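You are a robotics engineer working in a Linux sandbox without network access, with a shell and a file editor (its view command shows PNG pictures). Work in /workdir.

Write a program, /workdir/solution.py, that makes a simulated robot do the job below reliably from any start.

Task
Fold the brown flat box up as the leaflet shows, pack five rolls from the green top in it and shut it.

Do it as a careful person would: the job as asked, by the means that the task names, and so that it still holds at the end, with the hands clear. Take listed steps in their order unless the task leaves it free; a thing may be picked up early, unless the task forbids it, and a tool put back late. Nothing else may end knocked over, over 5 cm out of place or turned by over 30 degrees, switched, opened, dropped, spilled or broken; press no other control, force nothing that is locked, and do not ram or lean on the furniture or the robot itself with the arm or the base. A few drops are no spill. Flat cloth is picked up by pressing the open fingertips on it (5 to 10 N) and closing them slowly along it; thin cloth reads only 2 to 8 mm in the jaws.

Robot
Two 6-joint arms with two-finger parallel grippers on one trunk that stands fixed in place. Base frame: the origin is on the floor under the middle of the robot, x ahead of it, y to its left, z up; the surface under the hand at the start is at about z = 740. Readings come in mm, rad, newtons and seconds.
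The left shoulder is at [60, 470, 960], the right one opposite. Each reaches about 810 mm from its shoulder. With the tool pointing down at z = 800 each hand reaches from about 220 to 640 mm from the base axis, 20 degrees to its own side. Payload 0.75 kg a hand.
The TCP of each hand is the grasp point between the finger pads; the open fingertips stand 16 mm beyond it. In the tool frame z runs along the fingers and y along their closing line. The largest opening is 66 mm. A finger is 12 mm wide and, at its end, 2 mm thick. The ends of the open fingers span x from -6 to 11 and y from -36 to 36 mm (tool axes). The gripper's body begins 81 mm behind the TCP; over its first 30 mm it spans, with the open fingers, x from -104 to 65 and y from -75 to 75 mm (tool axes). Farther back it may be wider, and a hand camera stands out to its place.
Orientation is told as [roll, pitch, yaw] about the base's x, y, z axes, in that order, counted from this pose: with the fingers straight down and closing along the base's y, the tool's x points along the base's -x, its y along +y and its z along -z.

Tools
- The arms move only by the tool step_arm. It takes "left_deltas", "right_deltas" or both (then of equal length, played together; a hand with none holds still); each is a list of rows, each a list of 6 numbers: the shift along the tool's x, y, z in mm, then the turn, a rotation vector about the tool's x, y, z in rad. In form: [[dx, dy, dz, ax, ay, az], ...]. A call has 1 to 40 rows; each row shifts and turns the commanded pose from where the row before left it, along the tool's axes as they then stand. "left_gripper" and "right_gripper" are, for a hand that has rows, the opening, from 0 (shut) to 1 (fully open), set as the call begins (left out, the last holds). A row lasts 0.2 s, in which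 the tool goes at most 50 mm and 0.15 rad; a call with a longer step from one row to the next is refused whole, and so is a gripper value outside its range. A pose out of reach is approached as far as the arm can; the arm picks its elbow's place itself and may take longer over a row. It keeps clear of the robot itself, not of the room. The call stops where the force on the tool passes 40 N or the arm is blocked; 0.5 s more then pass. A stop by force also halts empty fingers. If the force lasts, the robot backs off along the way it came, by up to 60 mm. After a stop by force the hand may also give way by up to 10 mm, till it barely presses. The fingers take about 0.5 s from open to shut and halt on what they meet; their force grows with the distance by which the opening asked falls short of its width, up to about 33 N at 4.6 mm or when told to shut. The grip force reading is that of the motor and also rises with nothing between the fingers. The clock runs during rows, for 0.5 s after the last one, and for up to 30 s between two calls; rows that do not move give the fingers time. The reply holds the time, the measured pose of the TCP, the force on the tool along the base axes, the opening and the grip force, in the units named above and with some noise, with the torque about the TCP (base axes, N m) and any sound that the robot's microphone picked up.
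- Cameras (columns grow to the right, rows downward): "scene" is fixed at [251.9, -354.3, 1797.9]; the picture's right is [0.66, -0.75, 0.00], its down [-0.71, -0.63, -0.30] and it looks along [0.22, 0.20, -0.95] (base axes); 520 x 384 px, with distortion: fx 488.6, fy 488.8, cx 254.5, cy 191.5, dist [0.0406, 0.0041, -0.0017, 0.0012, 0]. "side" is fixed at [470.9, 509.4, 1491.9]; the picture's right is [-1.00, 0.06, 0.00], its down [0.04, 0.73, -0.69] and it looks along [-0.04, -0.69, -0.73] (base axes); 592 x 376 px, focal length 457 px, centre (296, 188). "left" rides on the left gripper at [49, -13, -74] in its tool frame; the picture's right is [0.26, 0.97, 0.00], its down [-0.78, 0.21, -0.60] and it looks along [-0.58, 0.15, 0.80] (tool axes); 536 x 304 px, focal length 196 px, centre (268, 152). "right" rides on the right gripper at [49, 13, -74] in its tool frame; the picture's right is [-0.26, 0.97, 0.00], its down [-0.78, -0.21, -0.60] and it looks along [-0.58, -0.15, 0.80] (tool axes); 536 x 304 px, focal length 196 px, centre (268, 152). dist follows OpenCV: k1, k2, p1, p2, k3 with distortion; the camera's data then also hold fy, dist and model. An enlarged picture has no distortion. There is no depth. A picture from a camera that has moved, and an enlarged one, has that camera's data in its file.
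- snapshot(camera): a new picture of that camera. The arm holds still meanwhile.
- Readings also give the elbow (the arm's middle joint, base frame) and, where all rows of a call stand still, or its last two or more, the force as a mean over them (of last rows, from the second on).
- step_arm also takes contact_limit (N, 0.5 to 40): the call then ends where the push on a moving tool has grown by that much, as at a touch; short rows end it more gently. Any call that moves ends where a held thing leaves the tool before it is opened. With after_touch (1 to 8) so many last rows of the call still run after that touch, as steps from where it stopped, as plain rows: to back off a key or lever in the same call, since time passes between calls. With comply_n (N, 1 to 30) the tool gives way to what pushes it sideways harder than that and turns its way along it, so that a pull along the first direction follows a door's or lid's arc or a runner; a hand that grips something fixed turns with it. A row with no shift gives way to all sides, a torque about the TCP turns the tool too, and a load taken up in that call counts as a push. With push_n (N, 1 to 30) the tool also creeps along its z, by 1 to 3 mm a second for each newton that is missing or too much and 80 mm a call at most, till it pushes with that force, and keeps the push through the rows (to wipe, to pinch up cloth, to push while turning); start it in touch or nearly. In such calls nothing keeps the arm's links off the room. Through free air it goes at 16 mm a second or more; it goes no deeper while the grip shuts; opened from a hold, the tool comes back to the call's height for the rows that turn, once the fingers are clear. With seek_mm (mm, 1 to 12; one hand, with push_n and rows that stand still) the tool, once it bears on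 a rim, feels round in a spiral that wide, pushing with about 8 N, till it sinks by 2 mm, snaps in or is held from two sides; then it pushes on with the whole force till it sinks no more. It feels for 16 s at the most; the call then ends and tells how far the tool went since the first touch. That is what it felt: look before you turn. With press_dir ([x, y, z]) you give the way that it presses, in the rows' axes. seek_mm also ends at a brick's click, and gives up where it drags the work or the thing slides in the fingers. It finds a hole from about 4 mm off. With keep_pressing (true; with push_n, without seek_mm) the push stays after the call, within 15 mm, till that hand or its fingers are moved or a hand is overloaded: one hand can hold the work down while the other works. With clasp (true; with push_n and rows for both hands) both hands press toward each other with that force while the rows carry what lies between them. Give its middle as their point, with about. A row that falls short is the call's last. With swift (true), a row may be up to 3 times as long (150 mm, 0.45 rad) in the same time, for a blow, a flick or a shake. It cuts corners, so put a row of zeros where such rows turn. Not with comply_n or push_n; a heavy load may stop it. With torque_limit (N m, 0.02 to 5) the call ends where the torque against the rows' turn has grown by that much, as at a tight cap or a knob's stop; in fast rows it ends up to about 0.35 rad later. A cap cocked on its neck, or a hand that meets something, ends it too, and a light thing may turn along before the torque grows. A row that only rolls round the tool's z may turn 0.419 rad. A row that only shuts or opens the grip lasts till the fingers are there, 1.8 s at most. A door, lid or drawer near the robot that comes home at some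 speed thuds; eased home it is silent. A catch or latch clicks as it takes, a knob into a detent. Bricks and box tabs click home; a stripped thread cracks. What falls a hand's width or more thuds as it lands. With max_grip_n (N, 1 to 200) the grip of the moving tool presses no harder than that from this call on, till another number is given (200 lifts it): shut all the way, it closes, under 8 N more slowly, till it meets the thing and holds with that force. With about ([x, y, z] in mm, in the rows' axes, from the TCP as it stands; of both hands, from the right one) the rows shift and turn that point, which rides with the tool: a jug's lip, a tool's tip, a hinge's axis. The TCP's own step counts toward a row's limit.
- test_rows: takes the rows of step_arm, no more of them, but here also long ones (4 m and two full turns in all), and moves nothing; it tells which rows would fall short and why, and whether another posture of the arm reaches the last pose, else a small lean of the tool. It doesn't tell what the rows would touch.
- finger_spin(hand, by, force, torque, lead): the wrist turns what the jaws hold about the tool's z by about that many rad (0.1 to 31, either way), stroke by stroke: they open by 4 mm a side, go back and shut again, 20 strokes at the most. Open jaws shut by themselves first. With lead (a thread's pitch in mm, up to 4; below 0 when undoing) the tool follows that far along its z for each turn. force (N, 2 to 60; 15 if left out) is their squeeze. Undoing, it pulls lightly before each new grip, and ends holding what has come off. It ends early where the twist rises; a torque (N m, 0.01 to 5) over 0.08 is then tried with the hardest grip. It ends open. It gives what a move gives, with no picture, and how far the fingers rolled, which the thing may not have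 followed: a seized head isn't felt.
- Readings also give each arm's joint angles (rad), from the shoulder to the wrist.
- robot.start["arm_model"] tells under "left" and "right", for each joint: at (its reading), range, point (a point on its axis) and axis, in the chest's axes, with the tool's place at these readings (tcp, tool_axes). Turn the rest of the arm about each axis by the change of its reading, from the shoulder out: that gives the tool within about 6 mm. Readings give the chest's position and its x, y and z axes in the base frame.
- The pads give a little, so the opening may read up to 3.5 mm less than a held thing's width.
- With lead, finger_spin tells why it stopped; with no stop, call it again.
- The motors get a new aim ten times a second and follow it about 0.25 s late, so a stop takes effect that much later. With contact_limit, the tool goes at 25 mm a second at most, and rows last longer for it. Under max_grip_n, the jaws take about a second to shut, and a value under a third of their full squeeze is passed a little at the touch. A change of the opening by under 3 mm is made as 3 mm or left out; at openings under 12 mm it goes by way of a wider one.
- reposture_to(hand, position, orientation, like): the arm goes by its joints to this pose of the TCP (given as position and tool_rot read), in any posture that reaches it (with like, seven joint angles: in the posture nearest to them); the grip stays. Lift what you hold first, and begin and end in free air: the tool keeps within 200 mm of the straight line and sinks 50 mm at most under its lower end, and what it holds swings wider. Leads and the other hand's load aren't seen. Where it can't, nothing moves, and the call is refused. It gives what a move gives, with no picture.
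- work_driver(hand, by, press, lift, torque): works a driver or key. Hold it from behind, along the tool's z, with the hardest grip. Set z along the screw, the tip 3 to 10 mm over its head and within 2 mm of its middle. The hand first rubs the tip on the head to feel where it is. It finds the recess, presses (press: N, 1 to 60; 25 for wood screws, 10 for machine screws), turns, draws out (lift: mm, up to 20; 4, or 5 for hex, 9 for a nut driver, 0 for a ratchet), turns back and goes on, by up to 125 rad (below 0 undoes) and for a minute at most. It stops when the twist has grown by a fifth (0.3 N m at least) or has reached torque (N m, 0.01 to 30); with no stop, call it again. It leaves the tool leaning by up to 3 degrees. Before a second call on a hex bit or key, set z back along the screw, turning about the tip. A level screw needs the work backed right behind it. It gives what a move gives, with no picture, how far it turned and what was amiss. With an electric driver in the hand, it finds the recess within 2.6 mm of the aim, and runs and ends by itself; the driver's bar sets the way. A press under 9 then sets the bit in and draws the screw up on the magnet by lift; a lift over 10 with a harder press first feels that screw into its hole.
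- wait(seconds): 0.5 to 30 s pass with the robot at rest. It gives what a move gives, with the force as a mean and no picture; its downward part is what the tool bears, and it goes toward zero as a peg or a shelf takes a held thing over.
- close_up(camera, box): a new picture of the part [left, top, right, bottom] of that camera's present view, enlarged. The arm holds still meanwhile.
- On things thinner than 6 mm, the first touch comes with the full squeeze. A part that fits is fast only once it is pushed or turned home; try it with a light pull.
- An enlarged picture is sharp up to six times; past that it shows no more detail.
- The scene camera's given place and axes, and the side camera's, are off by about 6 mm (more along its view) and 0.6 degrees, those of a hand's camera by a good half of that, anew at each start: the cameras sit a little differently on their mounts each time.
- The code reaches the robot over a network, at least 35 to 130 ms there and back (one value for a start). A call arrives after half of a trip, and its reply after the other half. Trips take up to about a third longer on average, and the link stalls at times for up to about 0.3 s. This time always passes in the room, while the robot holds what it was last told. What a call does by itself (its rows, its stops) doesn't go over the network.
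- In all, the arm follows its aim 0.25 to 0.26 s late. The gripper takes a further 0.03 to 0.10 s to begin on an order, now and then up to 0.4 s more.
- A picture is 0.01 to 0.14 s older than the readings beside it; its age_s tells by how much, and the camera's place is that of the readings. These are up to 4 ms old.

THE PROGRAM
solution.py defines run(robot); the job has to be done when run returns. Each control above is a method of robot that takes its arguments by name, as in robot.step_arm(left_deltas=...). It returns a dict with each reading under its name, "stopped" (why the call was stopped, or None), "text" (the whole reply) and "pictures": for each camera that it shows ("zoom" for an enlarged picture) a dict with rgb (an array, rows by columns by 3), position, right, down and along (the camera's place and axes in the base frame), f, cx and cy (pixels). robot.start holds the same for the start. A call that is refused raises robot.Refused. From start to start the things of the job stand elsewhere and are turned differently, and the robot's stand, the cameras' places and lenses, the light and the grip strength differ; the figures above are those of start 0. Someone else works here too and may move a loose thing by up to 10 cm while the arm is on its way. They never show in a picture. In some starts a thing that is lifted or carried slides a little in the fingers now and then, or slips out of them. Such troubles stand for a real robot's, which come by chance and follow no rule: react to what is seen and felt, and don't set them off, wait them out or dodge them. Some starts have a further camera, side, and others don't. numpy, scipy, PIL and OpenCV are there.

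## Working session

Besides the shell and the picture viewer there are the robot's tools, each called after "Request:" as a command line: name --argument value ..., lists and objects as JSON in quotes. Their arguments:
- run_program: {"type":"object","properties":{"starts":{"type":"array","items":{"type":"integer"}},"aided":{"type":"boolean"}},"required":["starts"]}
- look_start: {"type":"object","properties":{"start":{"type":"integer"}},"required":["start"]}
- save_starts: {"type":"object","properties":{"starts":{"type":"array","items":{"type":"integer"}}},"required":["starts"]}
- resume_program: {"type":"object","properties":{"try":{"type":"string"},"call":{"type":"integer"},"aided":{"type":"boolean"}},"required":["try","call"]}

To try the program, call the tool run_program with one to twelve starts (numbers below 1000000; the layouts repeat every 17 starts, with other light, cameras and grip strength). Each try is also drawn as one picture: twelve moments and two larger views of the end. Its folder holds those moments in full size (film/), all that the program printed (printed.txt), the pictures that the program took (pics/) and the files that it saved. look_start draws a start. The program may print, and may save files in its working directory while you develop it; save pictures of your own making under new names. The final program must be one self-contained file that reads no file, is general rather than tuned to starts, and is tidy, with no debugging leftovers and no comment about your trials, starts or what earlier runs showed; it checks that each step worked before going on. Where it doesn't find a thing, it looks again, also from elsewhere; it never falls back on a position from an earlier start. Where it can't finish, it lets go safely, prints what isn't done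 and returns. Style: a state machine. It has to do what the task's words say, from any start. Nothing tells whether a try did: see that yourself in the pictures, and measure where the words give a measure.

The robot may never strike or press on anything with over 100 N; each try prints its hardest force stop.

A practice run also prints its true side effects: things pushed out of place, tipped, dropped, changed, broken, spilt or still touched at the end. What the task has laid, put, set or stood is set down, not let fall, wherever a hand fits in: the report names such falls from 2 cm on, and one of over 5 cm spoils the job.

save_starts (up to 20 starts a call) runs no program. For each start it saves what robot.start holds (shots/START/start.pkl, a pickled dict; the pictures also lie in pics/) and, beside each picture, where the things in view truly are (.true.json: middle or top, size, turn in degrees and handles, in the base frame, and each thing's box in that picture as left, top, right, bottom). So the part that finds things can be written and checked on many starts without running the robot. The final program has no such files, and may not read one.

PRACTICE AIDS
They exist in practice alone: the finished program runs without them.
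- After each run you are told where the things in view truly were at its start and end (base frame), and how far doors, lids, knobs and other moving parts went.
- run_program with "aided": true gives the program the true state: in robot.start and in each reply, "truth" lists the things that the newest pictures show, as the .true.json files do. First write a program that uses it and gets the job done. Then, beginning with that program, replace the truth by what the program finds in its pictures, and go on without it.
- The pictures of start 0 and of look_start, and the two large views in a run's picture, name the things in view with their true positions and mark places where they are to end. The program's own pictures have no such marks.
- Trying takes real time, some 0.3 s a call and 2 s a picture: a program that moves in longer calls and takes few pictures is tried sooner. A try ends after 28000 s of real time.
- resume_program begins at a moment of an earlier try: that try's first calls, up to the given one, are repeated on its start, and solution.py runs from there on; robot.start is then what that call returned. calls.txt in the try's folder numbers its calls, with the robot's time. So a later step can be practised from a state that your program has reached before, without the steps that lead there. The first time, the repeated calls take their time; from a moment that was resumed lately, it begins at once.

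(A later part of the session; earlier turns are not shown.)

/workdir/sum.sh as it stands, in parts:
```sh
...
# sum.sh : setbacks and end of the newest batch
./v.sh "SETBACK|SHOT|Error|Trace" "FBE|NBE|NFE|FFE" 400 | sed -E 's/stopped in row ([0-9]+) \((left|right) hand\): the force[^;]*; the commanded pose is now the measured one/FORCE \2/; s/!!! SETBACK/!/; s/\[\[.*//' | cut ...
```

```bash
cd /workdir; sed -E 's/; the commanded pose is now the measured one//' runs/165_start425/log.txt | grep -n "MARK near_side" ; sed -E 's/; the commanded pose is now the measured one//' runs/165_start425/log.txt | sed -n '/MARK near_side/,$p' | cut -c1-190 | head -120
```

```text
82:=== MARK near_side.87 real 70
=== MARK near_side.87 real 70
88 123s park:1293 L14 tip 109,673,242 miss -2,3,-2 w66 g0 F9,-6,2 |  box 449 -232 22 
89 128s measure_flap:1491 R20 tip -157,-52,191 miss -0,-2,0 w66 g0 F-9,-1,-0 |  box 449 -232 22 
90 SEE right measure_flap:1491 ok clash 0.01 0.5s box 443 -234 21.6 err [-5.7 -1.8 -0.4] NS=2/0
91 130s measure_flap:1491 R8 tip -50,-56,113 miss 1,4,2 w66 g0 F-10,-1,2 |  box 449 -232 22 
92 SEE right measure_flap:1491 ok clash 0.02 0.5s box 443 -234 21.6 err [-5.5 -1.7 -0.4] NS=0/0
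93 133s fold_flap:1502 R6 tip -129,3,33 miss 3,3,3 w66 g0 F0,0,6 |  box 449 -232 22 
94 SEE right fold_flap:1503 ok clash 0.02 0.1s box 443 -234 21.7 err [-5.7 -1.9 -0.3] 
95 134s land:1093 R1 tip -130,3,32 miss 2,3,2 w66 g0 F3,0,3 |  box 449 -232 22 
96 134s land:1093 R1 tip -133,1,29 miss -1,1,-1 w66 g0 F3,1,4 |  box 449 -232 22 
97 135s land:1094 R2 tip -131,0,6 miss 1,0,1 w66 g0 F2,0,6 |  box 449 -232 22 
98 136s land:1094 R1 tip -131,1,4 miss 0,1,-1 w66 g0 F2,0,5 |  box 449 -232 22 
99 137s land:1094 R1 tip -132,-1,4 miss -1,-1,-1 w66 g0 F-1,-1,-6 |  box 449 -232 22 
100 138s land:1097 R4 tip -130,-0,1 miss 2,-0,2 w66 g0 F-0,-1,20 |  box 449 -232 22 
101 139s land:1099 R1 tip -130,-1,1 miss 1,-1,2 w65 g0 F4,0,23 |  box 449 -232 22 
102 145s fold:1108 R1 tip -131,-0,1 miss 1,-0,2 w64 g5 F1,-0,25 |  box 448 -233 22 
103 148s fold:1138 R12 tip -128,-0,11 miss -3,-0,1 w60 g6 F-12,-3,20 | NS=20 box 447 -233 22 
104 150s fold:1138 R9 tip -122,-0,17 miss -2,-0,-0 w54 g0 F-16,-2,22 | NS=5 box 447 -233 22 
105 152s fold:1138 R6 tip -114,-0,22 miss -1,-0,-1 w54 g0 F-18,-2,25 | NS=5 box 450 -232 22 
106 152s fold:1147 R1 tip -114,0,23 miss 2,0,0 w55 g0 F9,2,4 | NS=5 box 450 -232 22 
107 154s fold:1151 R3 tip -120,0,19 miss 2,0,2 w62 g0 F9,2,4 | NS=5 box 452 -231 22 
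108 155s fold:1151 R3 tip -125,0,11 miss 1,0,2 w64 g0 F9,2,0 | NS=5 box 452 -231 21 
109 156s fold:1152 R5 tip -128,-1,74 miss -1,-1,-2 w65 g0 F-0,0,-8 | NS=5 box 452 -232 22 
110 158s measure_flap:1491 R8 tip -158,-49,188 miss -1,1,-3 w65 g0 F11,1,-2 | NS=5 box 452 -232 22 
111 SEE right measure_flap:1491 ok clash 0.01 0.4s box 445 -233 21.4 err [-6.9 -1.2 -0.6] NS=7/5
112 161s measure_flap:1491 R8 tip -51,-59,111 miss 1,1,-1 w65 g0 F-10,-1,3 | NS=5 box 452 -232 22 
113 SEE right measure_flap:1491 ok clash 0.01 0.5s box 446 -233 21.4 err [-6.2 -1.  -0.6] NS=5/5
114 163s fold_flap:1502 R6 tip -133,-1,31 miss -2,-1,1 w65 g0 F2,-0,5 | NS=5 box 452 -232 22 
115 SEE right fold_flap:1503 ok clash 0.02 0.1s box 446 -233 21.5 err [-6.4 -1.2 -0.5] 
116 164s land:1093 R1 tip -132,-0,30 miss -1,-0,1 w65 g0 F-1,0,4 | NS=5 box 452 -232 22 
117 165s land:1093 R1 tip -132,-0,30 miss -1,-0,0 w65 g0 F-0,-1,4 | NS=5 box 452 -232 22 
118 166s land:1094 R2 tip -133,-0,5 miss -1,-0,1 w65 g0 F-4,-1,6 | NS=5 box 452 -232 22 
119 167s land:1094 R1 tip -133,-1,3 miss -2,-1,-2 w65 g0 F-6,-2,6 | NS=5 box 452 -232 22 
120 168s land:1094 R1 tip -132,-1,4 miss -1,-1,-1 w65 g0 F-2,-1,-9 | NS=5 box 452 -232 22 
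121 170s draw_in:1085 R9 tip -129,-0,3 miss -7,-0,0 w66 g4 F-16,-1,16 | NS=5 box 452 -232 22 
122 171s draw_in:1088 R1 tip -129,-0,3 miss -7,-0,0 w66 g3 F-19,-2,15 | NS=5 box 452 -232 22 
123 171s draw_in:1088 R1 tip -129,-0,3 miss -6,-0,0 w66 g4 F-11,-1,14 | NS=5 box 452 -232 22 
124 172s draw_in:1088 R1 tip -124,1,5 miss -1,1,2 w65 g0 F-7,1,2 | NS=6 box 454 -231 21 
125 173s land:1097 R3 tip -123,1,1 miss -0,1,2 w64 g0 F-6,-1,24 | NS=6 box 456 -230 21 
126 179s fold:1108 R1 tip -123,1,1 miss -1,1,2 w62 g7 F-5,-1,30 | NS=6 box 455 -230 21 
127 182s fold:1138 R12 tip -121,1,11 miss -4,1,2 w60 g9 F-11,0,23 | NS=28 box 455 -230 21 
128 185s fold:1138 R9 tip -116,1,18 miss -4,1,1 w58 g6 F-20,-1,28 | NS=46 box 456 -230 21 
129 187s fold:1138 R6 tip -109,1,23 miss -3,1,1 w55 g5 F-18,-2,24 | NS=65 box 457 -229 21 
   stop; stopped in row 1 (right hand): the held thing left the tool forces before ([1.4, -0.6, -0.2], [-16.2, -8.6, 23.9]) after [3.1, -1.2, 3.2] [-0.2, -0.2, 2.3]
130 188s fold:1147 R1 tip -108,1,22 miss 2,1,0 w50 g0 F-0,-0,2 | NS=30 box 466 -227 19 [stopped: stopped in row 1 (right hand): the held thing left the tool; the commanded ]
132 190s fold:1147 R1 tip -108,1,22 miss 2,1,0 w51 g0 F1,1,5 | NS=30 box 466 -227 19 
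133 192s fold:1151 R4 tip -115,1,18 miss 1,1,2 w59 g0 F8,3,8 | NS=30 box 467 -227 19 
134 193s fold:1151 R3 tip -119,1,10 miss 1,1,2 w62 g0 F7,3,8 | NS=30 box 467 -227 19 
135 194s fold:1152 R5 tip -128,-1,68 miss -7,-1,-7 w62 g0 F0,0,-7 | NS=30 box 466 -228 19 
136 196s measure_flap:1491 R8 tip -159,-50,185 miss -3,-0,-7 w66 g0 F12,2,-2 | NS=30 box 466 -228 19 
137 SEE right measure_flap:1491 ok clash 0.01 0.3s box 460 -229 19.2 err [-5.6 -1.1  0.2] NS=28/30
138 199s measure_flap:1491 R8 tip -57,-61,101 miss -5,-1,-11 w66 g0 F-10,-0,2 | NS=30 box 466 -228 19 
139 SEE right measure_flap:1491 ok clash 0.02 0.5s box 461 -230 19.2 err [-5.4 -1.5  0.2] NS=29/30
140 201s fold_flap:1502 R5 tip -124,-1,39 miss -1,-1,-3 w66 g0 F2,0,4 | NS=30 box 466 -228 19 
141 SEE right fold_flap:1503 ok clash 0.02 0.1s box 460 -230 19.3 err [-5.9 -2.   0.3] 
142 202s land:1093 R1 tip -125,-2,38 miss -2,-2,-5 w66 g0 F1,-1,2 | NS=30 box 466 -228 19 
143 203s land:1093 R1 tip -127,-1,39 miss -4,-1,-4 w66 g0 F4,1,-7 | NS=30 box 466 -228 19 
144 204s land:1094 R3 tip -126,-0,4 miss -3,-0,-3 w66 g0 F2,1,5 | NS=30 box 466 -228 19 
145 205s land:1094 R1 tip -127,1,5 miss -4,1,-2 w66 g0 F1,-0,-6 | NS=30 box 465 -228 19 
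146 206s land:1094 R1 tip -127,1,5 miss -4,1,-2 w66 g0 F1,1,-6 | NS=30 box 465 -228 19 
147 207s land:1097 R4 tip -124,2,3 miss -0,2,2 w66 g0 F-3,-1,23 | NS=30 box 466 -228 19 
148 212s fold:1108 R1 tip -122,2,3 miss 1,2,2 w60 g5 F3,0,24 | NS=30 box 464 -228 19 
149 215s fold:1138 R8 tip -119,2,10 miss -4,2,1 w56 g7 F-15,-1,26 | NS=49 box 464 -228 19 
150 216s fold:1138 R6 tip -114,2,15 miss -4,2,1 w50 g6 F-20,-1,30 | NS=71 box 465 -228 19 
151 218s fold:1138 R6 tip -106,2,17 miss -3,2,-0 w35 g0 F-12,-1,23 | NS=100 box 465 -228 19 
   stop; stopped in row 3 (right hand): the force on the tool passed its limit at 40 N (the readings are from after the stop) forces before ([1.7, -0.2, 0.1], [-11.3, -4.5, 22.6]) after [1.3
152 220s fold:1138 R3 tip -102,1,15 miss -4,1,2 w30 g0 F10,2,4 | NS=107 box 469 -228 19 [stopped: stopped in row 3 (right hand): the force on the tool passed its limit at 40]
154 221s fold:1147 R1 tip -103,0,15 miss 3,0,-1 w31 g0 F16,4,2 | NS=104 box 469 -228 19 
155 222s fold:1151 R2 tip -108,1,19 miss 3,1,3 w51 g2 F13,3,5 | NS=72 box 471 -227 19 
156 223s fold:1151 R3 tip -114,1,14 miss 2,1,2 w56 g5 F8,1,7 | NS=50 box 471 -227 19 
157 224s fold:1151 R3 tip -118,0,8 miss 2,0,2 w59 g0 F9,1,2 | NS=50 box 471 -227 19 
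158 226s fold:1152 R5 tip -125,1,69 miss -4,1,-4 w59 g0 F0,0,-8 | NS=50 box 469 -228 19 
159 228s measure_flap:1491 R8 tip -160,-51,189 miss -4,-1,-3 w66 g0 F11,2,-0 | NS=50 box 469 -228 19 
160 SEE right measure_flap:1491 ok clash 0.01 0.6s box 464 -231 18.8 err [-5.4 -2.8 -0.2] NS=49/50
161 231s measure_flap:1491 R8 tip -55,-60,106 miss -3,-0,-5 w66 g0 F-10,-0,2 | NS=50 box 469 -228 19 
162 SEE right measure_flap:1491 ok clash 0.01 0.6s box 465 -230 18.9 err [-4.4 -2.2 -0.1] NS=50/50
163 233s fold_flap:1502 R5 tip -110,-1,56 miss 1,-1,-1 w66 g0 F1,1,5 | NS=50 box 469 -228 19 
164 SEE right fold_flap:1503 ok clash 0.02 0.1s box 464 -230 18.9 err [-5.  -2.3 -0.1] 
165 234s land:1093 R1 tip -110,-1,56 miss -0,-1,-1 w66 g0 F-5,-2,2 | NS=50 box 469 -228 19 
166 235s land:1093 R1 tip -111,0,55 miss -1,0,-2 w66 g0 F11,3,-5 | NS=50 box 469 -228 19 
167 236s land:1094 R4 tip -110,1,7 miss -0,1,-0 w66 g0 F2,0,5 | NS=50 box 469 -228 19 
168 237s land:1094 R1 tip -111,0,6 miss -1,0,-1 w66 g0 F2,0,5 | NS=50 box 469 -228 19 
169 238s land:1094 R1 tip -111,-1,6 miss -1,-1,-1 w66 g0 F-2,-1,-5 | NS=50 box 469 -228 19 
170 239s land:1097 R4 tip -108,-0,3 miss 2,-0,2 w66 g0 F-2,-1,19 | NS=50 box 470 -228 19 
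171 240s land:1099 R1 tip -108,-0,3 miss 2,-0,2 w66 g0 F6,-1,23 | NS=50 box 470 -228 19 
172 241s fold:1138 R4 tip -102,-0,6 miss 1,-0,1 w49 g0 F-8,-1,19 | NS=75 box 467 -229 19 
173 242s fold:1138 R3 tip -96,-0,8 miss 1,-0,0 w35 g0 F-12,-1,21 | NS=97 box 466 -229 19 
174 244s fold:1138 R4 tip -92,-0,10 miss -1,-0,1 w30 g0 F-19,-2,24 | NS=112 box 466 -229 19 
175 245s fold:1138 R6 tip -85,0,10 miss 1,0,0 w22 g0 F-19,-3,22 | NS=134 box 467 -228 19 
176 246s fold:1138 R3 tip -83,0,9 miss -0,0,2 w18 g10 F-17,-1,24 | NBE=-16 NFE=-16 NS=143 box 468 -228 19 
177 247s fold:1147 R1 tip -82,0,9 miss -0,0,2 w17 g11 F-5,0,20 | NBE=-20 NFE=-20 NS=144 box 468 -228 19 
   stop; stopped in row 1 (right hand): the force on the tool passed its limit at 40 N (the readings are from after the stop) forces before ([0.0, 0.3, 0.4], [-5.0, -1.3, 20.2]) after [0.4, 
178 248s fold:1151 R1 tip -83,1,11 miss 3,1,1 w22 g4 F7,1,0 | NBE=-3 NFE=-3 NS=135 box 469 -228 19 [stopped: stopped in row 1 (right hand): the force on the tool passed its limit at 40]
   stop; stopped (right hand): the held thing left the tool forces before ([0.4, 0.0, 0.4], [6.3, 3.2, 0.1]) after [0.9, -0.8, 0.7] [-9.7, -5.7, 0.8]
!!! SETBACK near_side stopped in row 1 (right hand): the force on the tool passed its limit at 40 N (the readings are from after the stop) send:910 <- push:931 <- fold:1151 <- fold_flap:1507
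180 250s let_go:2104 R2 tip -84,0,15 miss -2,-0,4 w33 g0 F-8,-2,7 | NBE=-6 NFE=-6 NS=122 box 471 -227 19 
181 252s let_go:2105 R6 tip -26,2,67 miss 3,1,2 w34 g0 F-33,-4,2 | FFE=1 NBE=-6 NFE=-6 NS=77 box 502 -216 16 [right hand out of reach, approached as far as the arm can: row 6 (row 6: joint 2
183 254s let_go:2104 R2 tip -24,2,68 miss 1,0,1 w46 g0 F-6,-1,0 | FFE=1 NBE=-6 NFE=-6 NS=77 box 502 -216 16 
184 256s let_go:2104 R2 tip -24,2,68 miss 0,0,0 w58 g0 F-6,-1,1 | FFE=1 NBE=-6 NFE=-6 NS=77 box 502 -216 16 
185 258s let_go:2104 R2 tip -24,2,69 miss 0,-0,0 w66 g0 F-6,-1,1 | FFE=1 NBE=-6 NFE=-6 NS=77 box 502 -216 16 
186 259s let_go:2104 R2 tip -24,2,69 miss 0,0,0 w66 g0 F-6,-1,0 | FFE=1 NBE=-6 NFE=-6 NS=77 box 502 -216 16 
SHOT end FFE=1 NBE=-6 NFE=-6 NS=77 box 502 -216 16 [[294.0, 208.0, 750.0, 0.0], [355.0, 211.0, 750.0, 0.0], [422.0, 209.0, 750.0, 0.0], [484.0, 211.0, 750.0, 0.0], [550.0, 211.0, 750.0, 0.0]
END real 167 offsets [-0.3  0.1 -0.   0.7  1.7  0. ] [ 0.6 -0.1  0.3 -1.9  1.  -0.2]
```

```bash
cd /workdir; ls; wc -l src/*; cat src/6_job.py
```

```text
build.py
dev
ed.py
ends.py
l.sh
last.sh
lip.sh
lip2.py
lk.py
lo.sh
lock.sh
mock.py
mock_extra.py
p.sh
passes.py
pic.py
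pics
pk.sh
r.sh
runs
seg.sh
setpics.py
shots
shut.sh
solution.py
solution_139.py
solution_146.py
src
src_070
src_082
src_101
src_103
src_115
src_122
src_128
src_137
src_139
src_145
src_146
src_151
src_165
start0
sum.sh
tk.sh
tmp
tuck.py
v.sh
   274 src/1_geometry.py
   381 src/2_vision.py
   118 src/3_world.py
   237 src/4_rig.py
   227 src/5_moves.py
   920 src/6_job.py
   119 src/dev.py
    20 src/x1.py
     6 src/x2.py
     5 src/x3.py
    21 src/x4.py
    24 src/x5.py
  2352 total
# ------------------------------------------------------------------------------------------------------------- job

PARKED = {"left": frame(DOWN, (300, 430, 1000)), "right": frame(DOWN, (300, -600, 1000))}
SIDES_PLACE = on_table(420, -255)
FOLDING_PLACE = on_table(395, -85)
ROLL_AREA = (210, -240), (750, 390)
LOOKOUTS = (500, 230), (360, 200), (220, 240), (430, 30), (270, 70), (400, -130)
ROLL_SEATS = ((48, -43), (-48, -43), (48, 37), (-48, 37), (0, -3))
EARS = {end: [f"{side} {end} ear" for side in ("near", "far")] for end in ("back", "front")}
EAR_SWEEP = 168
LOCKING_HOLD, ABOVE_SLOTS = -57, 22
OVER_ROLLS, OVER_WALLS, BEFORE_BOX = 27, 62, 145
LID_FLAPS = {"near wing": (93, 165), "far wing": (93, 165), "tuck": (58, 136)}
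LOCKED = {**front_folds(90, 180), "near side": 89, "far side": 89, "near front ear": 90, "far front ear": 90}
OPEN_FRONTS = [front_folds(front, lip) for front in range(0, 67, 6) for lip in range(0, 73, 8)]
OPEN_FRONTS += [{"front": front, "rim": rim, "inner": inner}
                for front in range(30, 67, 6) for rim in (20, 36, 50) for inner in (44, 56, 68)]
FRONT_OPTIONS = OPEN_FRONTS + [front_folds(90, 180)]
LOCK_OPTIONS = [{**LOCKED, **option, "near side": 76, "far side": 76} for option in OPEN_FRONTS] + [LOCKED]
LIP_OPTIONS = [{"rim": rim, "inner": inner} for rim in range(30, 81, 10) for inner in range(10, 81, 10)]
LID_GUESSES = [{"back": back, "lid": lid} for back, lid in ((0, 0), (24, 0), (45, 15), (52, 47), (88, 90))]
LID_OPTIONS = [{"back": back, "lid": lid} for back in range(0, 91, 6) for lid in range(0, 97, 6)]
AJAR_OPTIONS = [{"back": back, "lid": lid} for back in (86, 90) for lid in range(52, 79, 2)]


def options_for(name):
    return [{name: fold} for fold in range(0, 101, 3)]


class Job:
    """The state machine. Each state does one step, checks it and gives the next state."""

    def __init__(self, robot):
        self.robot, self.world = robot, World()
        self.left, self.right = (Hand(name, robot, self.world) for name in ("left", "right"))
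        self.left.other, self.right.other = self.right, self.left
        self.scene = View("scene", robot.start["pictures"]["scene"])
        self.rolls, self.green, self.packed, self.creased = [], None, [], set()
        self.pinning, self.packing_place = None, None

    # ---- looking

    def park(self, *hands):
        for hand in hands or (self.left, self.right):
            if apart(hand.goal, PARKED[hand.name])[0] > 20:
                hand.travel(PARKED[hand.name], OPEN, above=230)

    def scene_view(self, points=None):
        """A picture from the scene camera, enlarged to the part that holds the points if there are any."""
        if points is None:
            picture = self.robot.snapshot(camera="scene")["pictures"]["scene"]
        else:
            self.scene.pose = self.world.camera(self.scene)
            at = self.scene.project(points)
            part = np.clip([*at.min(0), *at.max(0)], 0, [*self.scene.size] * 2)
            picture = self.robot.close_up(camera="scene", box=[int(v) for v in part])["pictures"]["zoom"]
        view = View("scene", picture, self.scene.cast)
        view.pose = self.world.camera(view)
        return view

    def box_view(self):
        return self.scene_view(apply(self.world.box(), level_grid((-190, -360), (191, 221), 20, 40).reshape(-1, 3)))

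    def locate(self, yaws, guesses=({},)):
        """Finds the box anywhere in the scene camera's picture, with the best of some guesses at its folds."""
        self.park()
        view = self.scene_view()
        near = self.world.x[:2] if self.world.x[:2].any() else vec(450, -200)
        found = [(*find_box(view, {**self.world.folds(), **guess}, near, yaws), guess) for guess in guesses]
        place, quality, guess = max(found, key=lambda entry: entry[1])
        if quality < 0.3:
            raise Setback("the box is not in the picture")
        for index, (value, sigma) in enumerate(zip(place, (20, 20, 0.06))):
            self.world.reset(index, value, sigma)
        self.world.expect(guess, 8)
        self.world.see(view)

    def observe(self, hand, options=(), slack=4.0, earlier=()):
        """Looks at the box with a hand's camera, if need be from farther back. It may have slid by about `slack`."""
        for again in (False, True):
            if again:
                hand.move([hand.goal @ shift(0, 0, -55)], step=20)
            view = hand.look()
            for mm, reach in ((slack, 12), (10, 40)):
                self.world.loosen(mm, mm / 4)
                if self.world.see(view, options, reach, earlier):
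                    hand.cast = view.cast if hand.cast is None else hand.cast
                    return view
        raise Setback("the box does not look as expected")

    def look_from(self, hand, pose, options=(), slack=4.0, above=110, earlier=()):
        pose = within_reach(hand.name, pose)
        if pose is None:
            raise Setback("the box is out of reach")
        hand.travel(pose, OPEN, above)
        return self.observe(hand, options, slack, earlier)

    def calibrate(self, hand, centre, views):
        """Looks at the box in several postures, which tells how far off the arm's joints read."""
        for offset, toward, tilt, spin in views:
            tip = apply(self.world.box(), centre) + offset
            back = unit((SHOULDER[hand.name] - tip) * (1, 1, 0))
            while spare_reach(hand.name, pointing(tip, toward, tilt, spin)) < 20:
                tip = tip + 10 * back
            self.look_from(hand, pointing(tip, toward, tilt, spin), slack=0.3)

    def views_of_top(self, points):
        """Pictures of the top: the scene camera's, then the left hand's from one place after another."""
        self.park()
        yield self.scene_view(points)
        for x, y in LOOKOUTS:
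            self.left.travel(within_reach("left", pointing(vec(x, y, TABLE_Z + 220))), OPEN)
            yield self.left.look()

    def list_rolls(self):
        """Finds the rolls on the green top and maps where the top is free."""
        grid, wanted = level_grid(*ROLL_AREA, 5, TABLE_Z), ROLLS - len(self.packed)
        self.rolls, green = [], np.zeros(grid.shape[:2], bool)
        for view in self.views_of_top(grid[::10, ::10].reshape(-1, 3)):
            if len(self.rolls) < wanted:
                self.rolls += [roll for roll in find_rolls(view, *ROLL_AREA) if not self.in_box(roll)
                               and all(np.linalg.norm(roll - other) > 45 for other in self.rolls)]
            card, seen = view.from_above(view.card, grid)
            green |= (card < -0.3) & seen
            if view.name != "scene" and len(self.rolls) >= wanted:
                break
        for roll in self.rolls:
            green |= np.linalg.norm(grid[..., :2] - roll, axis=2) < ROLL_RADIUS + 14
        green = cv2.morphologyEx(green.astype(np.uint8), cv2.MORPH_CLOSE, np.ones((3, 3), np.uint8))
        margin = 5 * cv2.distanceTransform(green, cv2.DIST_L2, 5)
        self.green = [grid[margin > least][:, :2] for least in (ROLL_RADIUS + 10, ROLL_RADIUS - 2)]

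    def rolls_in_box(self):
        view = self.look_from(self.left, self.world.box() @ pointing(vec(-40, 85, 125), -70, 5))
        middle = self.world.x[:2]
        return [roll for roll in find_rolls(view, middle - 110, middle + 110, TABLE_Z + CARD, 1.0)
                if self.in_box(roll)]

    def box_is_at(self, place, mm, degrees):
        return np.less(apart(self.world.box(), place), (mm, degrees)).all()

    def in_box(self, point):
        return is_in(self.world.box(), point)

    # ---- holding and shifting the box

    def stand_by(self, hand):
        """Takes a hand to its own side of the box, out of the other one's way."""
        end = -1 if hand is self.right else 1
        hand.travel(self.world.box() @ pointing(vec(0, 200 * end, 110), -90 * end, 20))

    def pin(self, hand):
        """Holds the base down with a hand's open fingertips, leaning away from the other hand."""
        if self.pinning is hand:
            return
        self.unpin()
        end = -1 if hand is self.right else 1

        def pose(height):
            return self.world.box() @ pointing(vec(0, 68 * end, height + 2.3), -90 * end, 28, 180)

        self.stand_by(hand.other)
        hand.travel(pose(90), 46, settle=1, tolerance=3)
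        hand.move([pose(10)], step=25, settle=1)
        self.pinning = hand
        hand.send(hand.plan([pose(2)], 4, 0.1) + hand.plan([pose(1)], 0.3, 0.1, 22))

    def unpin(self):
        hand, self.pinning = self.pinning, None
        if hand:
            start = hand.goal
            hand.send(hand.plan([up(5) @ start], 2, 0.1) + hand.plan([up(95) @ start], 30, 0.1))

    def drag_blank(self):
        """Shifts and turns the flat blank, with the fingertips pressed on it, until its near side lies handy."""
        hand = self.right
        for _ in range(4):
            turned = on_table(*self.world.x[:2], np.clip(self.world.x[2], -0.15, 0.5))
            least_x = apply(turned, np.vstack(list(CORNERS.values())))[:, 0].min()
            by = max(266 - apply(turned, vec(-160, 0, 0))[0], min(200 - least_x, 0))
            askew = apart(turned, self.world.box())[1] > 9
            if -30 < by < 10 and not askew:
                return

            def pose(height, k=0.0):
                held = pointing(vec(0, -230 if askew else -40, height))
                return between(self.world.box(), shift(by, 0, 0) @ turned, k) @ held

            self.look_from(hand, pose(70))
            hand.move([pose(10)], step=20)
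            hand.send(hand.plan([pose(2)], 4, 0.1) + hand.plan([pose(1)], 0.5, 0.1, 10)
                      + hand.plan([pose(1, k) for k in (0.3, 0.6, 1)], 12, 0.05, 10)
                      + hand.plan([pose(5, 1)], 2, 0.1) + hand.plan([pose(70, 1)], 30, 0.1))
            self.locate(self.world.x[2] + np.radians(np.arange(-60, 61, 4)))

    def bring(self, goal, mm=14, degrees=4):
        """Slides the box by its near side wall until it stands at the goal."""
        hand = self.right
        for _ in range(3):
            if self.box_is_at(goal, mm, degrees):
                return
            self.unpin()
            self.park(self.left)
            across, fold = Across(hand, "near side"), max(self.world.fold("near side"), 84)

            def pose(width, lift=0.0):
                return up(lift) @ across.middle(36 * xz(fold) - HALF * EZ, fold - 90, width)

            hand.travel(pose(40, 45), 40)
            self.observe(hand)
            hand.move([pose(40)], step=15, settle=1)
            hand.push([pose(2)], 0)
            start = self.world.box()
            path = [between(start, goal, k) @ inverse(start) @ pose(2, 1.5) for k in np.linspace(0, 1, 6)]
            hand.push(path + [up(-1.5) @ path[-1]], step=20, twist=0.06)
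            self.world.moved_to(goal)
            hand.set_width(40, rows=1)
            hand.move([pose(40, 70)])
            self.observe(hand, slack=8)
        raise Setback("the box does not come to its place")

    def hold_front(self, along, lean, height):
        """Takes the locked front wall in the left hand's jaws."""
        hand = self.left
        across = Across(hand, "front", along, lean)
        hand.travel(across.middle(vec(-3.5, 0, 75), 0, 36), 36)
        self.observe(hand)
        hand.move([across.middle(vec(-3.5, 0, height), 0, 36)], step=15, settle=1)
        hand.set_width(0)
        if not 5 < hand.width < 14:
            raise Setback("the front wall is not in the jaws")

    def let_front_go(self):
        self.left.push([self.left.goal] * 2, 34, FULL_GRIP)
        self.left.move([up(65) @ self.left.goal])

    # ---- folding

    def measure_flap(self, across, name):
        """Gives a flap's fold, seen from high up outside its crease and from inside."""
        views = []
        for out, height, back, slack in ((10 if name == "tuck" else 50, 190, 50, 12), (-55, 110, 60, 0.5)):
            pose = across.middle(vec(out, 0, height), 0, OPEN) @ shift(back, 0, 0)
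            views.append(self.look_from(across.hand, pose, options_for(name), slack, earlier=views))
        return self.world.fold(name)

    def fold_flap(self, name, enough, last):
        """Folds a flap over with the right hand, pass by pass, until it stays up by itself."""
        hand, reached, outer = self.right, 0.0, 0.0
        for _ in range(10):
            across = Across(hand, name, FLAP_ALONG[name])
            if self.measure_flap(across, name) >= enough - (6 if reached > last - 5 else 0) and name in self.creased:
                return
            work = FlapPass(across, name, outer)
            hand.move([work.over(70), work.over()], work.width)
            self.observe(hand, slack=0.5)
            work = FlapPass(across, name, outer)
            work.land()
            self.creased.add(name)
            reached = work.fold(last)
            outer = np.clip(outer + (-0.25 if work.slid else 0.4), -0.5, 1.2)
            self.world.expect({name: max(rest_after(reached), work.start)}, 10)
            self.world.expect({part: max(self.world.fold(part), 0) for part in carried_by([name]) - {name}}, 1.5)
        raise Setback(f"the {name} does not stay up")

    def sweep_ear(self, hand, name):
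        """Turns an ear in, far past its place. The finger pushes low, so that the side wall doesn't give instead."""
        def pose(fold):
            return ear_pose(hand, name, fold)

        astride = ear_pose(hand, name, 0, OPEN, 32)
        hand.travel(up(65) @ astride, OPEN)
        self.observe(hand, slack=1)
        hand.move([up(10) @ ear_pose(hand, name, 0, OPEN, 32)], step=20, settle=1, tolerance=2)
        hand.push([ear_pose(hand, name, 0, gap=6)], 20, step=4, settle=1)
        for folds in np.split(np.linspace(0, EAR_SWEEP, 18), 6):
            hand.push([pose(fold) for fold in folds], step=6)
        hand.push([pose(EAR_SWEEP + 6)], step=8)
        hand.push([pose(fold) for fold in np.linspace(EAR_SWEEP, 75, 6)] + [up(75) @ pose(75)], step=15)
        self.world.expect({name: 85, PANELS[name][0]: 72}, 6)

    def turn_ears_in(self, hand, end):
        self.bring(FOLDING_PLACE, 20, 6)
        self.pin(hand.other)
        for name in EARS[end]:
            for _ in range(3):
                if self.world.fold(name) > 72:
                    break
                self.sweep_ear(hand, name)
< truncated lines 351-654 >
...ows=1)
        hand.move([up(70) @ pose])
        if not held:
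            raise Setback("the roll has slipped from the jaws")

    def shift_roll(self, hand, index, allowed, cost):
        """Carries a roll low over the top to the best of the allowed spots that is free."""
        others = self.rolls[:index] + self.rolls[index + 1:]
        spots = [spot for area in self.green for spot in sorted(filter(allowed, area), key=cost)
                 if all(np.linalg.norm(spot - other) > 63 for other in others)]
        self.rolls[index] = self.carry(hand, self.rolls[index], spots, others)

    @staticmethod
    def is_aside(point, margin=0):
        return (point - margin > (270, 165)).all() and np.linalg.norm(point - SHOULDER["left"][:2]) + margin < 650

    def put_aside(self, index):
        """Brings a roll on the top to the left, off the place where the box is folded and near the left hand."""
        left, right = (np.linalg.norm(self.rolls[index] - SHOULDER[name][:2]) for name in ("left", "right"))
        hand = self.right if left > max(right, 680) else self.left
        self.park(hand.other)
        if min(left, right) > 700:
            self.shift_roll(hand, index, lambda spot: np.linalg.norm(spot - SHOULDER[hand.name][:2]) < 665,
                            lambda spot: np.linalg.norm(spot - self.rolls[index]))
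        if hand is self.right:
            self.shift_roll(hand, index, lambda spot: spot[0] > 330, lambda spot: np.linalg.norm(spot - (380, -10)))
            self.park(hand)
        self.shift_roll(self.left, index, lambda spot: self.is_aside(spot, 12),
                        lambda spot: 5 * abs(spot[1] - 210) + spot[0])

    # ---- states

    def survey(self):
        self.locate(np.radians(np.arange(-180, 180, 4)))
        self.calibrate(self.right, vec(0, -70, 0), (((-60, -50, 115), 80, 0, 0), ((-20, 70, 95), 110, 20, -90),
                                                    ((-100, 40, 95), -140, 18, -130)))
        self.park(self.right)
        self.calibrate(self.left, vec(0, 150, 0), (((-20, 90, 115), -80, 20, 0), ((-90, 70, 95), -60, 15, -45),
                                                   ((20, 70, 90), -70, 35, 50)))
        return "clear"

    def clear(self):
        for _ in range(3):
            self.list_rolls()
            if len(self.rolls) < ROLLS:
                raise Setback(f"only {len(self.rolls)} rolls are to be seen")
            if all(self.is_aside(roll) for roll in self.rolls):
                return "near_side"
            for index in sorted(range(len(self.rolls)), key=lambda i: -self.rolls[i][1]):
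                if not self.is_aside(self.rolls[index]):
                    self.put_aside(index)
        raise Setback("the rolls do not stay aside")

    def near_side(self):
        self.park(self.left)
        if self.world.fold("near side") < 30:
            self.drag_blank()
        self.fold_flap("near side", 78, 148)
        return "far_side"

    def far_side(self):
        self.bring(SIDES_PLACE)
        self.fold_flap("far side", 78, 148)
        return "lip"

    def lip(self):
        self.bring(SIDES_PLACE, 35, 12)
        self.fold_flap("rim", 20, 64)
        return "back_ears"

    def back_ears(self):
        self.turn_ears_in(self.right, "back")
        return "front_ears"

    def front_ears(self):
        self.turn_ears_in(self.left, "front")
        return "front_wall"

    def front_wall(self):
        self.bring(FOLDING_PLACE, 30, 10)
        if not self.pinning:
            self.stand_by(self.right)
        for _ in range(4):
            front, lip = self.look_at_front()
            if lip > 150:
                self.unpin()
                self.right.travel(self.world.box() @ pointing(vec(88, -60, 110), 90, 24, 180))
                self.hold_front(LOCKING_HOLD, -22, ABOVE_SLOTS)
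                return "lock"
            if front > 26:
                return "lip_over"
            self.pin(self.right)
            self.lift_front(front, max(lip, 15))
        raise Setback("the front wall does not stay up")

    def lip_over(self):
        self.roll_lip_over()
        self.push_lip_down()
        return "lock"

    def lock(self):
        if self.clicks < 2:
            self.press_tabs_home()
        self.let_front_go()
        front, lip = self.look_at_front()
        if front < 84 or lip < 150 or self.clicks < 2:
            raise Setback("the front wall has not locked")
        self.world.expect(LOCKED, 1)
        self.press_rim_level()
        return "lid_flaps"

    def lid_flaps(self):
        self.park(self.left)
        for name, (enough, last) in LID_FLAPS.items():
            if self.world.fold(name) < enough - 6 or name not in self.creased:
                self.bring(on_table(418, -110), 60 if name != "near wing" or self.world.x[0] > 408 else 8, 10)
                self.fold_flap(name, enough, last)
        return "to_rolls"

    def to_rolls(self):
        if self.packing_place is None:
            self.packing_place = on_table(395, min([60] + [roll[1] - 148 for roll in self.rolls]))
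        if self.box_is_at(self.packing_place, 40, 12):
            return "back_wall"
        if self.world.x[1] < -60:
            self.bring(FOLDING_PLACE, 50, 10)
            self.stand_by(self.right)
        near_trunk = apply(self.world.box(), vec(0, 82, 0))[0] < 360
        self.hold_front(*((25, 0) if near_trunk else (-40, -22)), 30)
        start, held = self.world.box(), self.left.goal
        self.left.push([up(1) @ between(start, self.packing_place, k) @ inverse(start) @ held for k in (0.3, 0.6, 1)],
                       step=15, settle=1)
        self.world.moved_to(self.packing_place)
        self.let_front_go()
        self.observe(self.left)
        if not self.box_is_at(self.packing_place, 30, 10):
            raise Setback("the box does not come to the rolls")
        return "back_wall"

    def back_wall(self):
        view = self.look_at_lid()
        if self.world.fold("back") < 15:
            blocking = [name for name in EARS["back"]
                        if self.world.see(view, options_for(name), 6) and self.world.fold(name) < 79]
            self.hold_front(0, 0, 14)
            for name in blocking:
                self.sweep_ear(self.right, name)
                self.world.expect(LOCKED, 1)
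            self.crease_back()
            self.let_front_go()
            self.look_at_lid()
        if self.world.fold("back") < 15:
            raise Setback("the lid does not stay off the top")
        self.park(self.right)
        return "pack"

    def crease_back(self):
        """Tips the empty box forward, goes under the lid and raises it once, so that it stays off the top."""
        left, right = self.left, self.right
        across, box, held = Across(right, "back"), self.world.box(), left.goal
        right.travel(across.inner(vec(250, 0, 40), -45, 20), 20, above=150)

        def tipped(angle):
            return box @ about(vec(0, 83, 0), turn_deg(-EX, angle)) @ inverse(box) @ held

        left.push([tipped(angle) for angle in (5, 10, 17)], twist=0.06)
        right.push([paddle(across, back, lid, width=20) for back, lid in ((14, 0), (20, 2), (25, 4))], step=16)
        left.push([tipped(angle) for angle in (12, 6, 0)], twist=0.06, press=3)
        rise = (33, 7), (42, 9), (52, 11), (62, 12), (72, 12), (80, 12)
        right.push([paddle(across, back, lid, width=20) for back, lid in rise], step=14)
        right.push([paddle(across, back, lid, width=20) for back, lid in rise[-2::-1] + ((22, 3), (12, 0))]
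                   + [across.inner(vec(260, 0, 45), -45, 20)], step=20)
        self.world.expect({"back": 24, "lid": 0}, 8)

    def look_at_lid(self):
        pose = self.world.box() @ pointing(vec(-150, -170, 200), 20, 5)
        return self.look_from(self.right, pose, LID_OPTIONS, above=200)

    def pack(self):
        for _ in range(2 * ROLLS):
            inside = self.rolls_in_box()
            seats = {seat: apply(self.world.box(), vec(*seat, 0))[:2] for seat in ROLL_SEATS}
            self.packed = [seat for seat in self.packed
                           if any(np.linalg.norm(seats[seat] - roll) < 14 for roll in inside)]
            if len(self.packed) == ROLLS:
                return "shut"
            strays = [roll for roll in inside if all(np.linalg.norm(seats[seat] - roll) >= 14 for seat in self.packed)]
            if not (strays or self.rolls):
                self.list_rolls()
            if not (strays or self.rolls):
                raise Setback("a roll is missing")
            seat = next(seat for seat in ROLL_SEATS if seat not in self.packed)
            for roll in strays or self.rolls:
                others = [other for other in inside + self.rolls if other is not roll]
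                if self.plan_carry(self.left, roll, [seats[seat]], others):
                    break
            else:
                if not strays:
                    self.put_aside(0)
                    continue
            self.rolls = [other for other in self.rolls if other is not roll]
            self.carry(self.left, roll, [seats[seat]], others)
            self.packed.append(seat)
        raise Setback("the rolls do not stay in their places")

    def shut(self):
        self.look_at_lid()
        back, lid = self.world.fold("back"), self.world.fold("lid")
        if back + lid > 174:
            return "check"
        if lid < 25 and not self.box_is_at(self.packing_place, 45, 15):
            return "to_rolls"
        front, behind = Across(self.left, "front"), Across(self.right, "back")
        self.look_from(self.left, poke(front, 125, 80, -35))
        self.left.move([poke(front, 100, 42), poke(front, 83, 42)], 0, step=12, settle=1)
        self.right.travel(behind.inner(vec(260, 0, 45), -45, 20), 20, above=200)
        if lid < 25:
            self.swing_lid_up(behind, back + 0.7 * lid - 9)
        else:
            self.push_back_wall_up(behind, back, lid)
        for rise in (36, 33, 30):
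            reached = self.lower_lid(behind, rise)
        if reached > 35:
            raise Setback("the lid's wings do not go in")
        self.tuck_in(front, behind, reached)
        for rise in (7, 3):
            self.lower_lid(behind, rise)
        off = paddle(behind, 90, 84, 48)
        self.right.send(self.right.plan([off], 1, 0.1) + self.right.plan([off @ shift(0, 0, -70)], 20, 0.1))
        self.world.expect({"back": 88, "lid": 90, "tuck": 88, "near wing": 88, "far wing": 88,
                           "near back ear": 90, "far back ear": 90}, 2)
        return "check"

    def check(self):
        hand = self.left

        def pose(height):
            return self.world.box() @ pointing(vec(0, 55, height), 0, 0, 90)

        self.park(self.right)
        for least in (-9, 3, 6):
            self.look_from(hand, self.world.box() @ pointing(vec(-30, 150, 110), -70, 10), LID_OPTIONS)
            gap = 180 - self.world.fold("back") - self.world.fold("lid")
            if gap > 14:
                break
            if gap < least:
                self.park()
                return "done"
            hand.travel(pose(100), 50)
            hand.move([pose(90)], step=10, settle=1)
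            hand.push([pose(60), pose(54)], step=4, press=2 + max(least, 0), settle=2)
            hand.send(hand.plan([pose(60)], 2, 0.1) + hand.plan([pose(110)], 25, 0.1))
        raise Setback("the lid does not stay shut")

    def let_go(self):
        """Sets down what is carried, opens both hands and lifts them clear."""
        self.pinning = None
        for hand in (self.left, self.right):
            hand.drop_plans()
            back, hand.taken_at = hand.taken_at, None
            if back is not None and hand.width > 46:
                hand.travel(up(30) @ back, above=90)
                self.set_down(hand, back)
            elif hand.pose[2, 3] < TABLE_Z + 130:
                hand.set_width(min(max(hand.width + 12, 30), OPEN), grip=FULL_GRIP)
                hand.move([hand.pose @ shift(0, 0, -75)], step=15)

    def recover(self, unsure):
        """Lets go, finds the box again and measures the folds that were being worked on."""
        self.let_go()
        guesses = LID_GUESSES if LID_OPTIONS in unsure else [{}]
        self.locate(self.world.x[2] + np.radians(np.arange(-45, 46, 3)), guesses)
        if unsure:
            view = self.box_view()
            for options in unsure:
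                self.world.see(view, options, reach=24)


Step = collections.namedtuple("Step", "words retry unsure")
STEPS = {
    "survey": Step("finding the box", "survey", []),
    "clear": Step("putting the rolls aside", "clear", []),
    "near_side": Step("folding up the near side", "near_side", [options_for("near side")]),
    "far_side": Step("folding up the far side", "far_side", [options_for("far side")]),
    "lip": Step("creasing the front wall's lip", "lip", [options_for("rim")]),
    "back_ears": Step("turning in the back ears", "back_ears", [options_for(ear) for ear in EARS["back"]]),
    "front_ears": Step("turning in the front ears", "front_ears", [options_for(ear) for ear in EARS["front"]]),
    "front_wall": Step("folding up the front wall", "front_wall", [FRONT_OPTIONS]),
    "lip_over": Step("folding the lip over", "front_wall", [LOCK_OPTIONS]),
    "lock": Step("locking the front wall", "front_wall", [LOCK_OPTIONS]),
    "lid_flaps": Step("folding the lid's flaps", "lid_flaps", [options_for(flap) for flap in LID_FLAPS]),
    "to_rolls": Step("bringing the box to the rolls", "to_rolls", []),
    "back_wall": Step("creasing the back wall", "to_rolls", [LID_OPTIONS]),
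    "pack": Step("packing the rolls", "to_rolls", []),
    "shut": Step("shutting the lid", "shut", [LID_OPTIONS, options_for("tuck")]),
    "check": Step("pressing the lid home", "shut", [LID_OPTIONS, options_for("tuck")]),
}
TRIES = 6
TROUBLES = Setback, ArithmeticError, ValueError, cv2.error


def work_through(job, state):
    """Goes from state to state until the job is done or a step has failed too often; gives the last state."""
    setbacks, failed = collections.Counter(), None
    while state != "done" and max(setbacks.values(), default=0) < TRIES:
        try:
            if failed:
                job.recover(STEPS[failed].unsure)
            failed = None
            state = getattr(job, state)()
        except (*TROUBLES, job.robot.Refused) as trouble:
            failed = failed or state
            print(f"Setback in {STEPS[failed].words}: {trouble}")
            setbacks[failed] += 1
            state = STEPS[failed].retry
    return state


def run(robot):
    job = Job(robot)
    state = work_through(job, "survey")
    if state == "done":
        print("The box is folded, packed with five rolls and shut.")
        return
    for retreat in (job.let_go, job.park):
        with contextlib.suppress(*TROUBLES, robot.Refused):
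            retreat()
    print("Not done:", ", ".join(step.words for step in list(STEPS.values())[list(STEPS).index(state):]))
```

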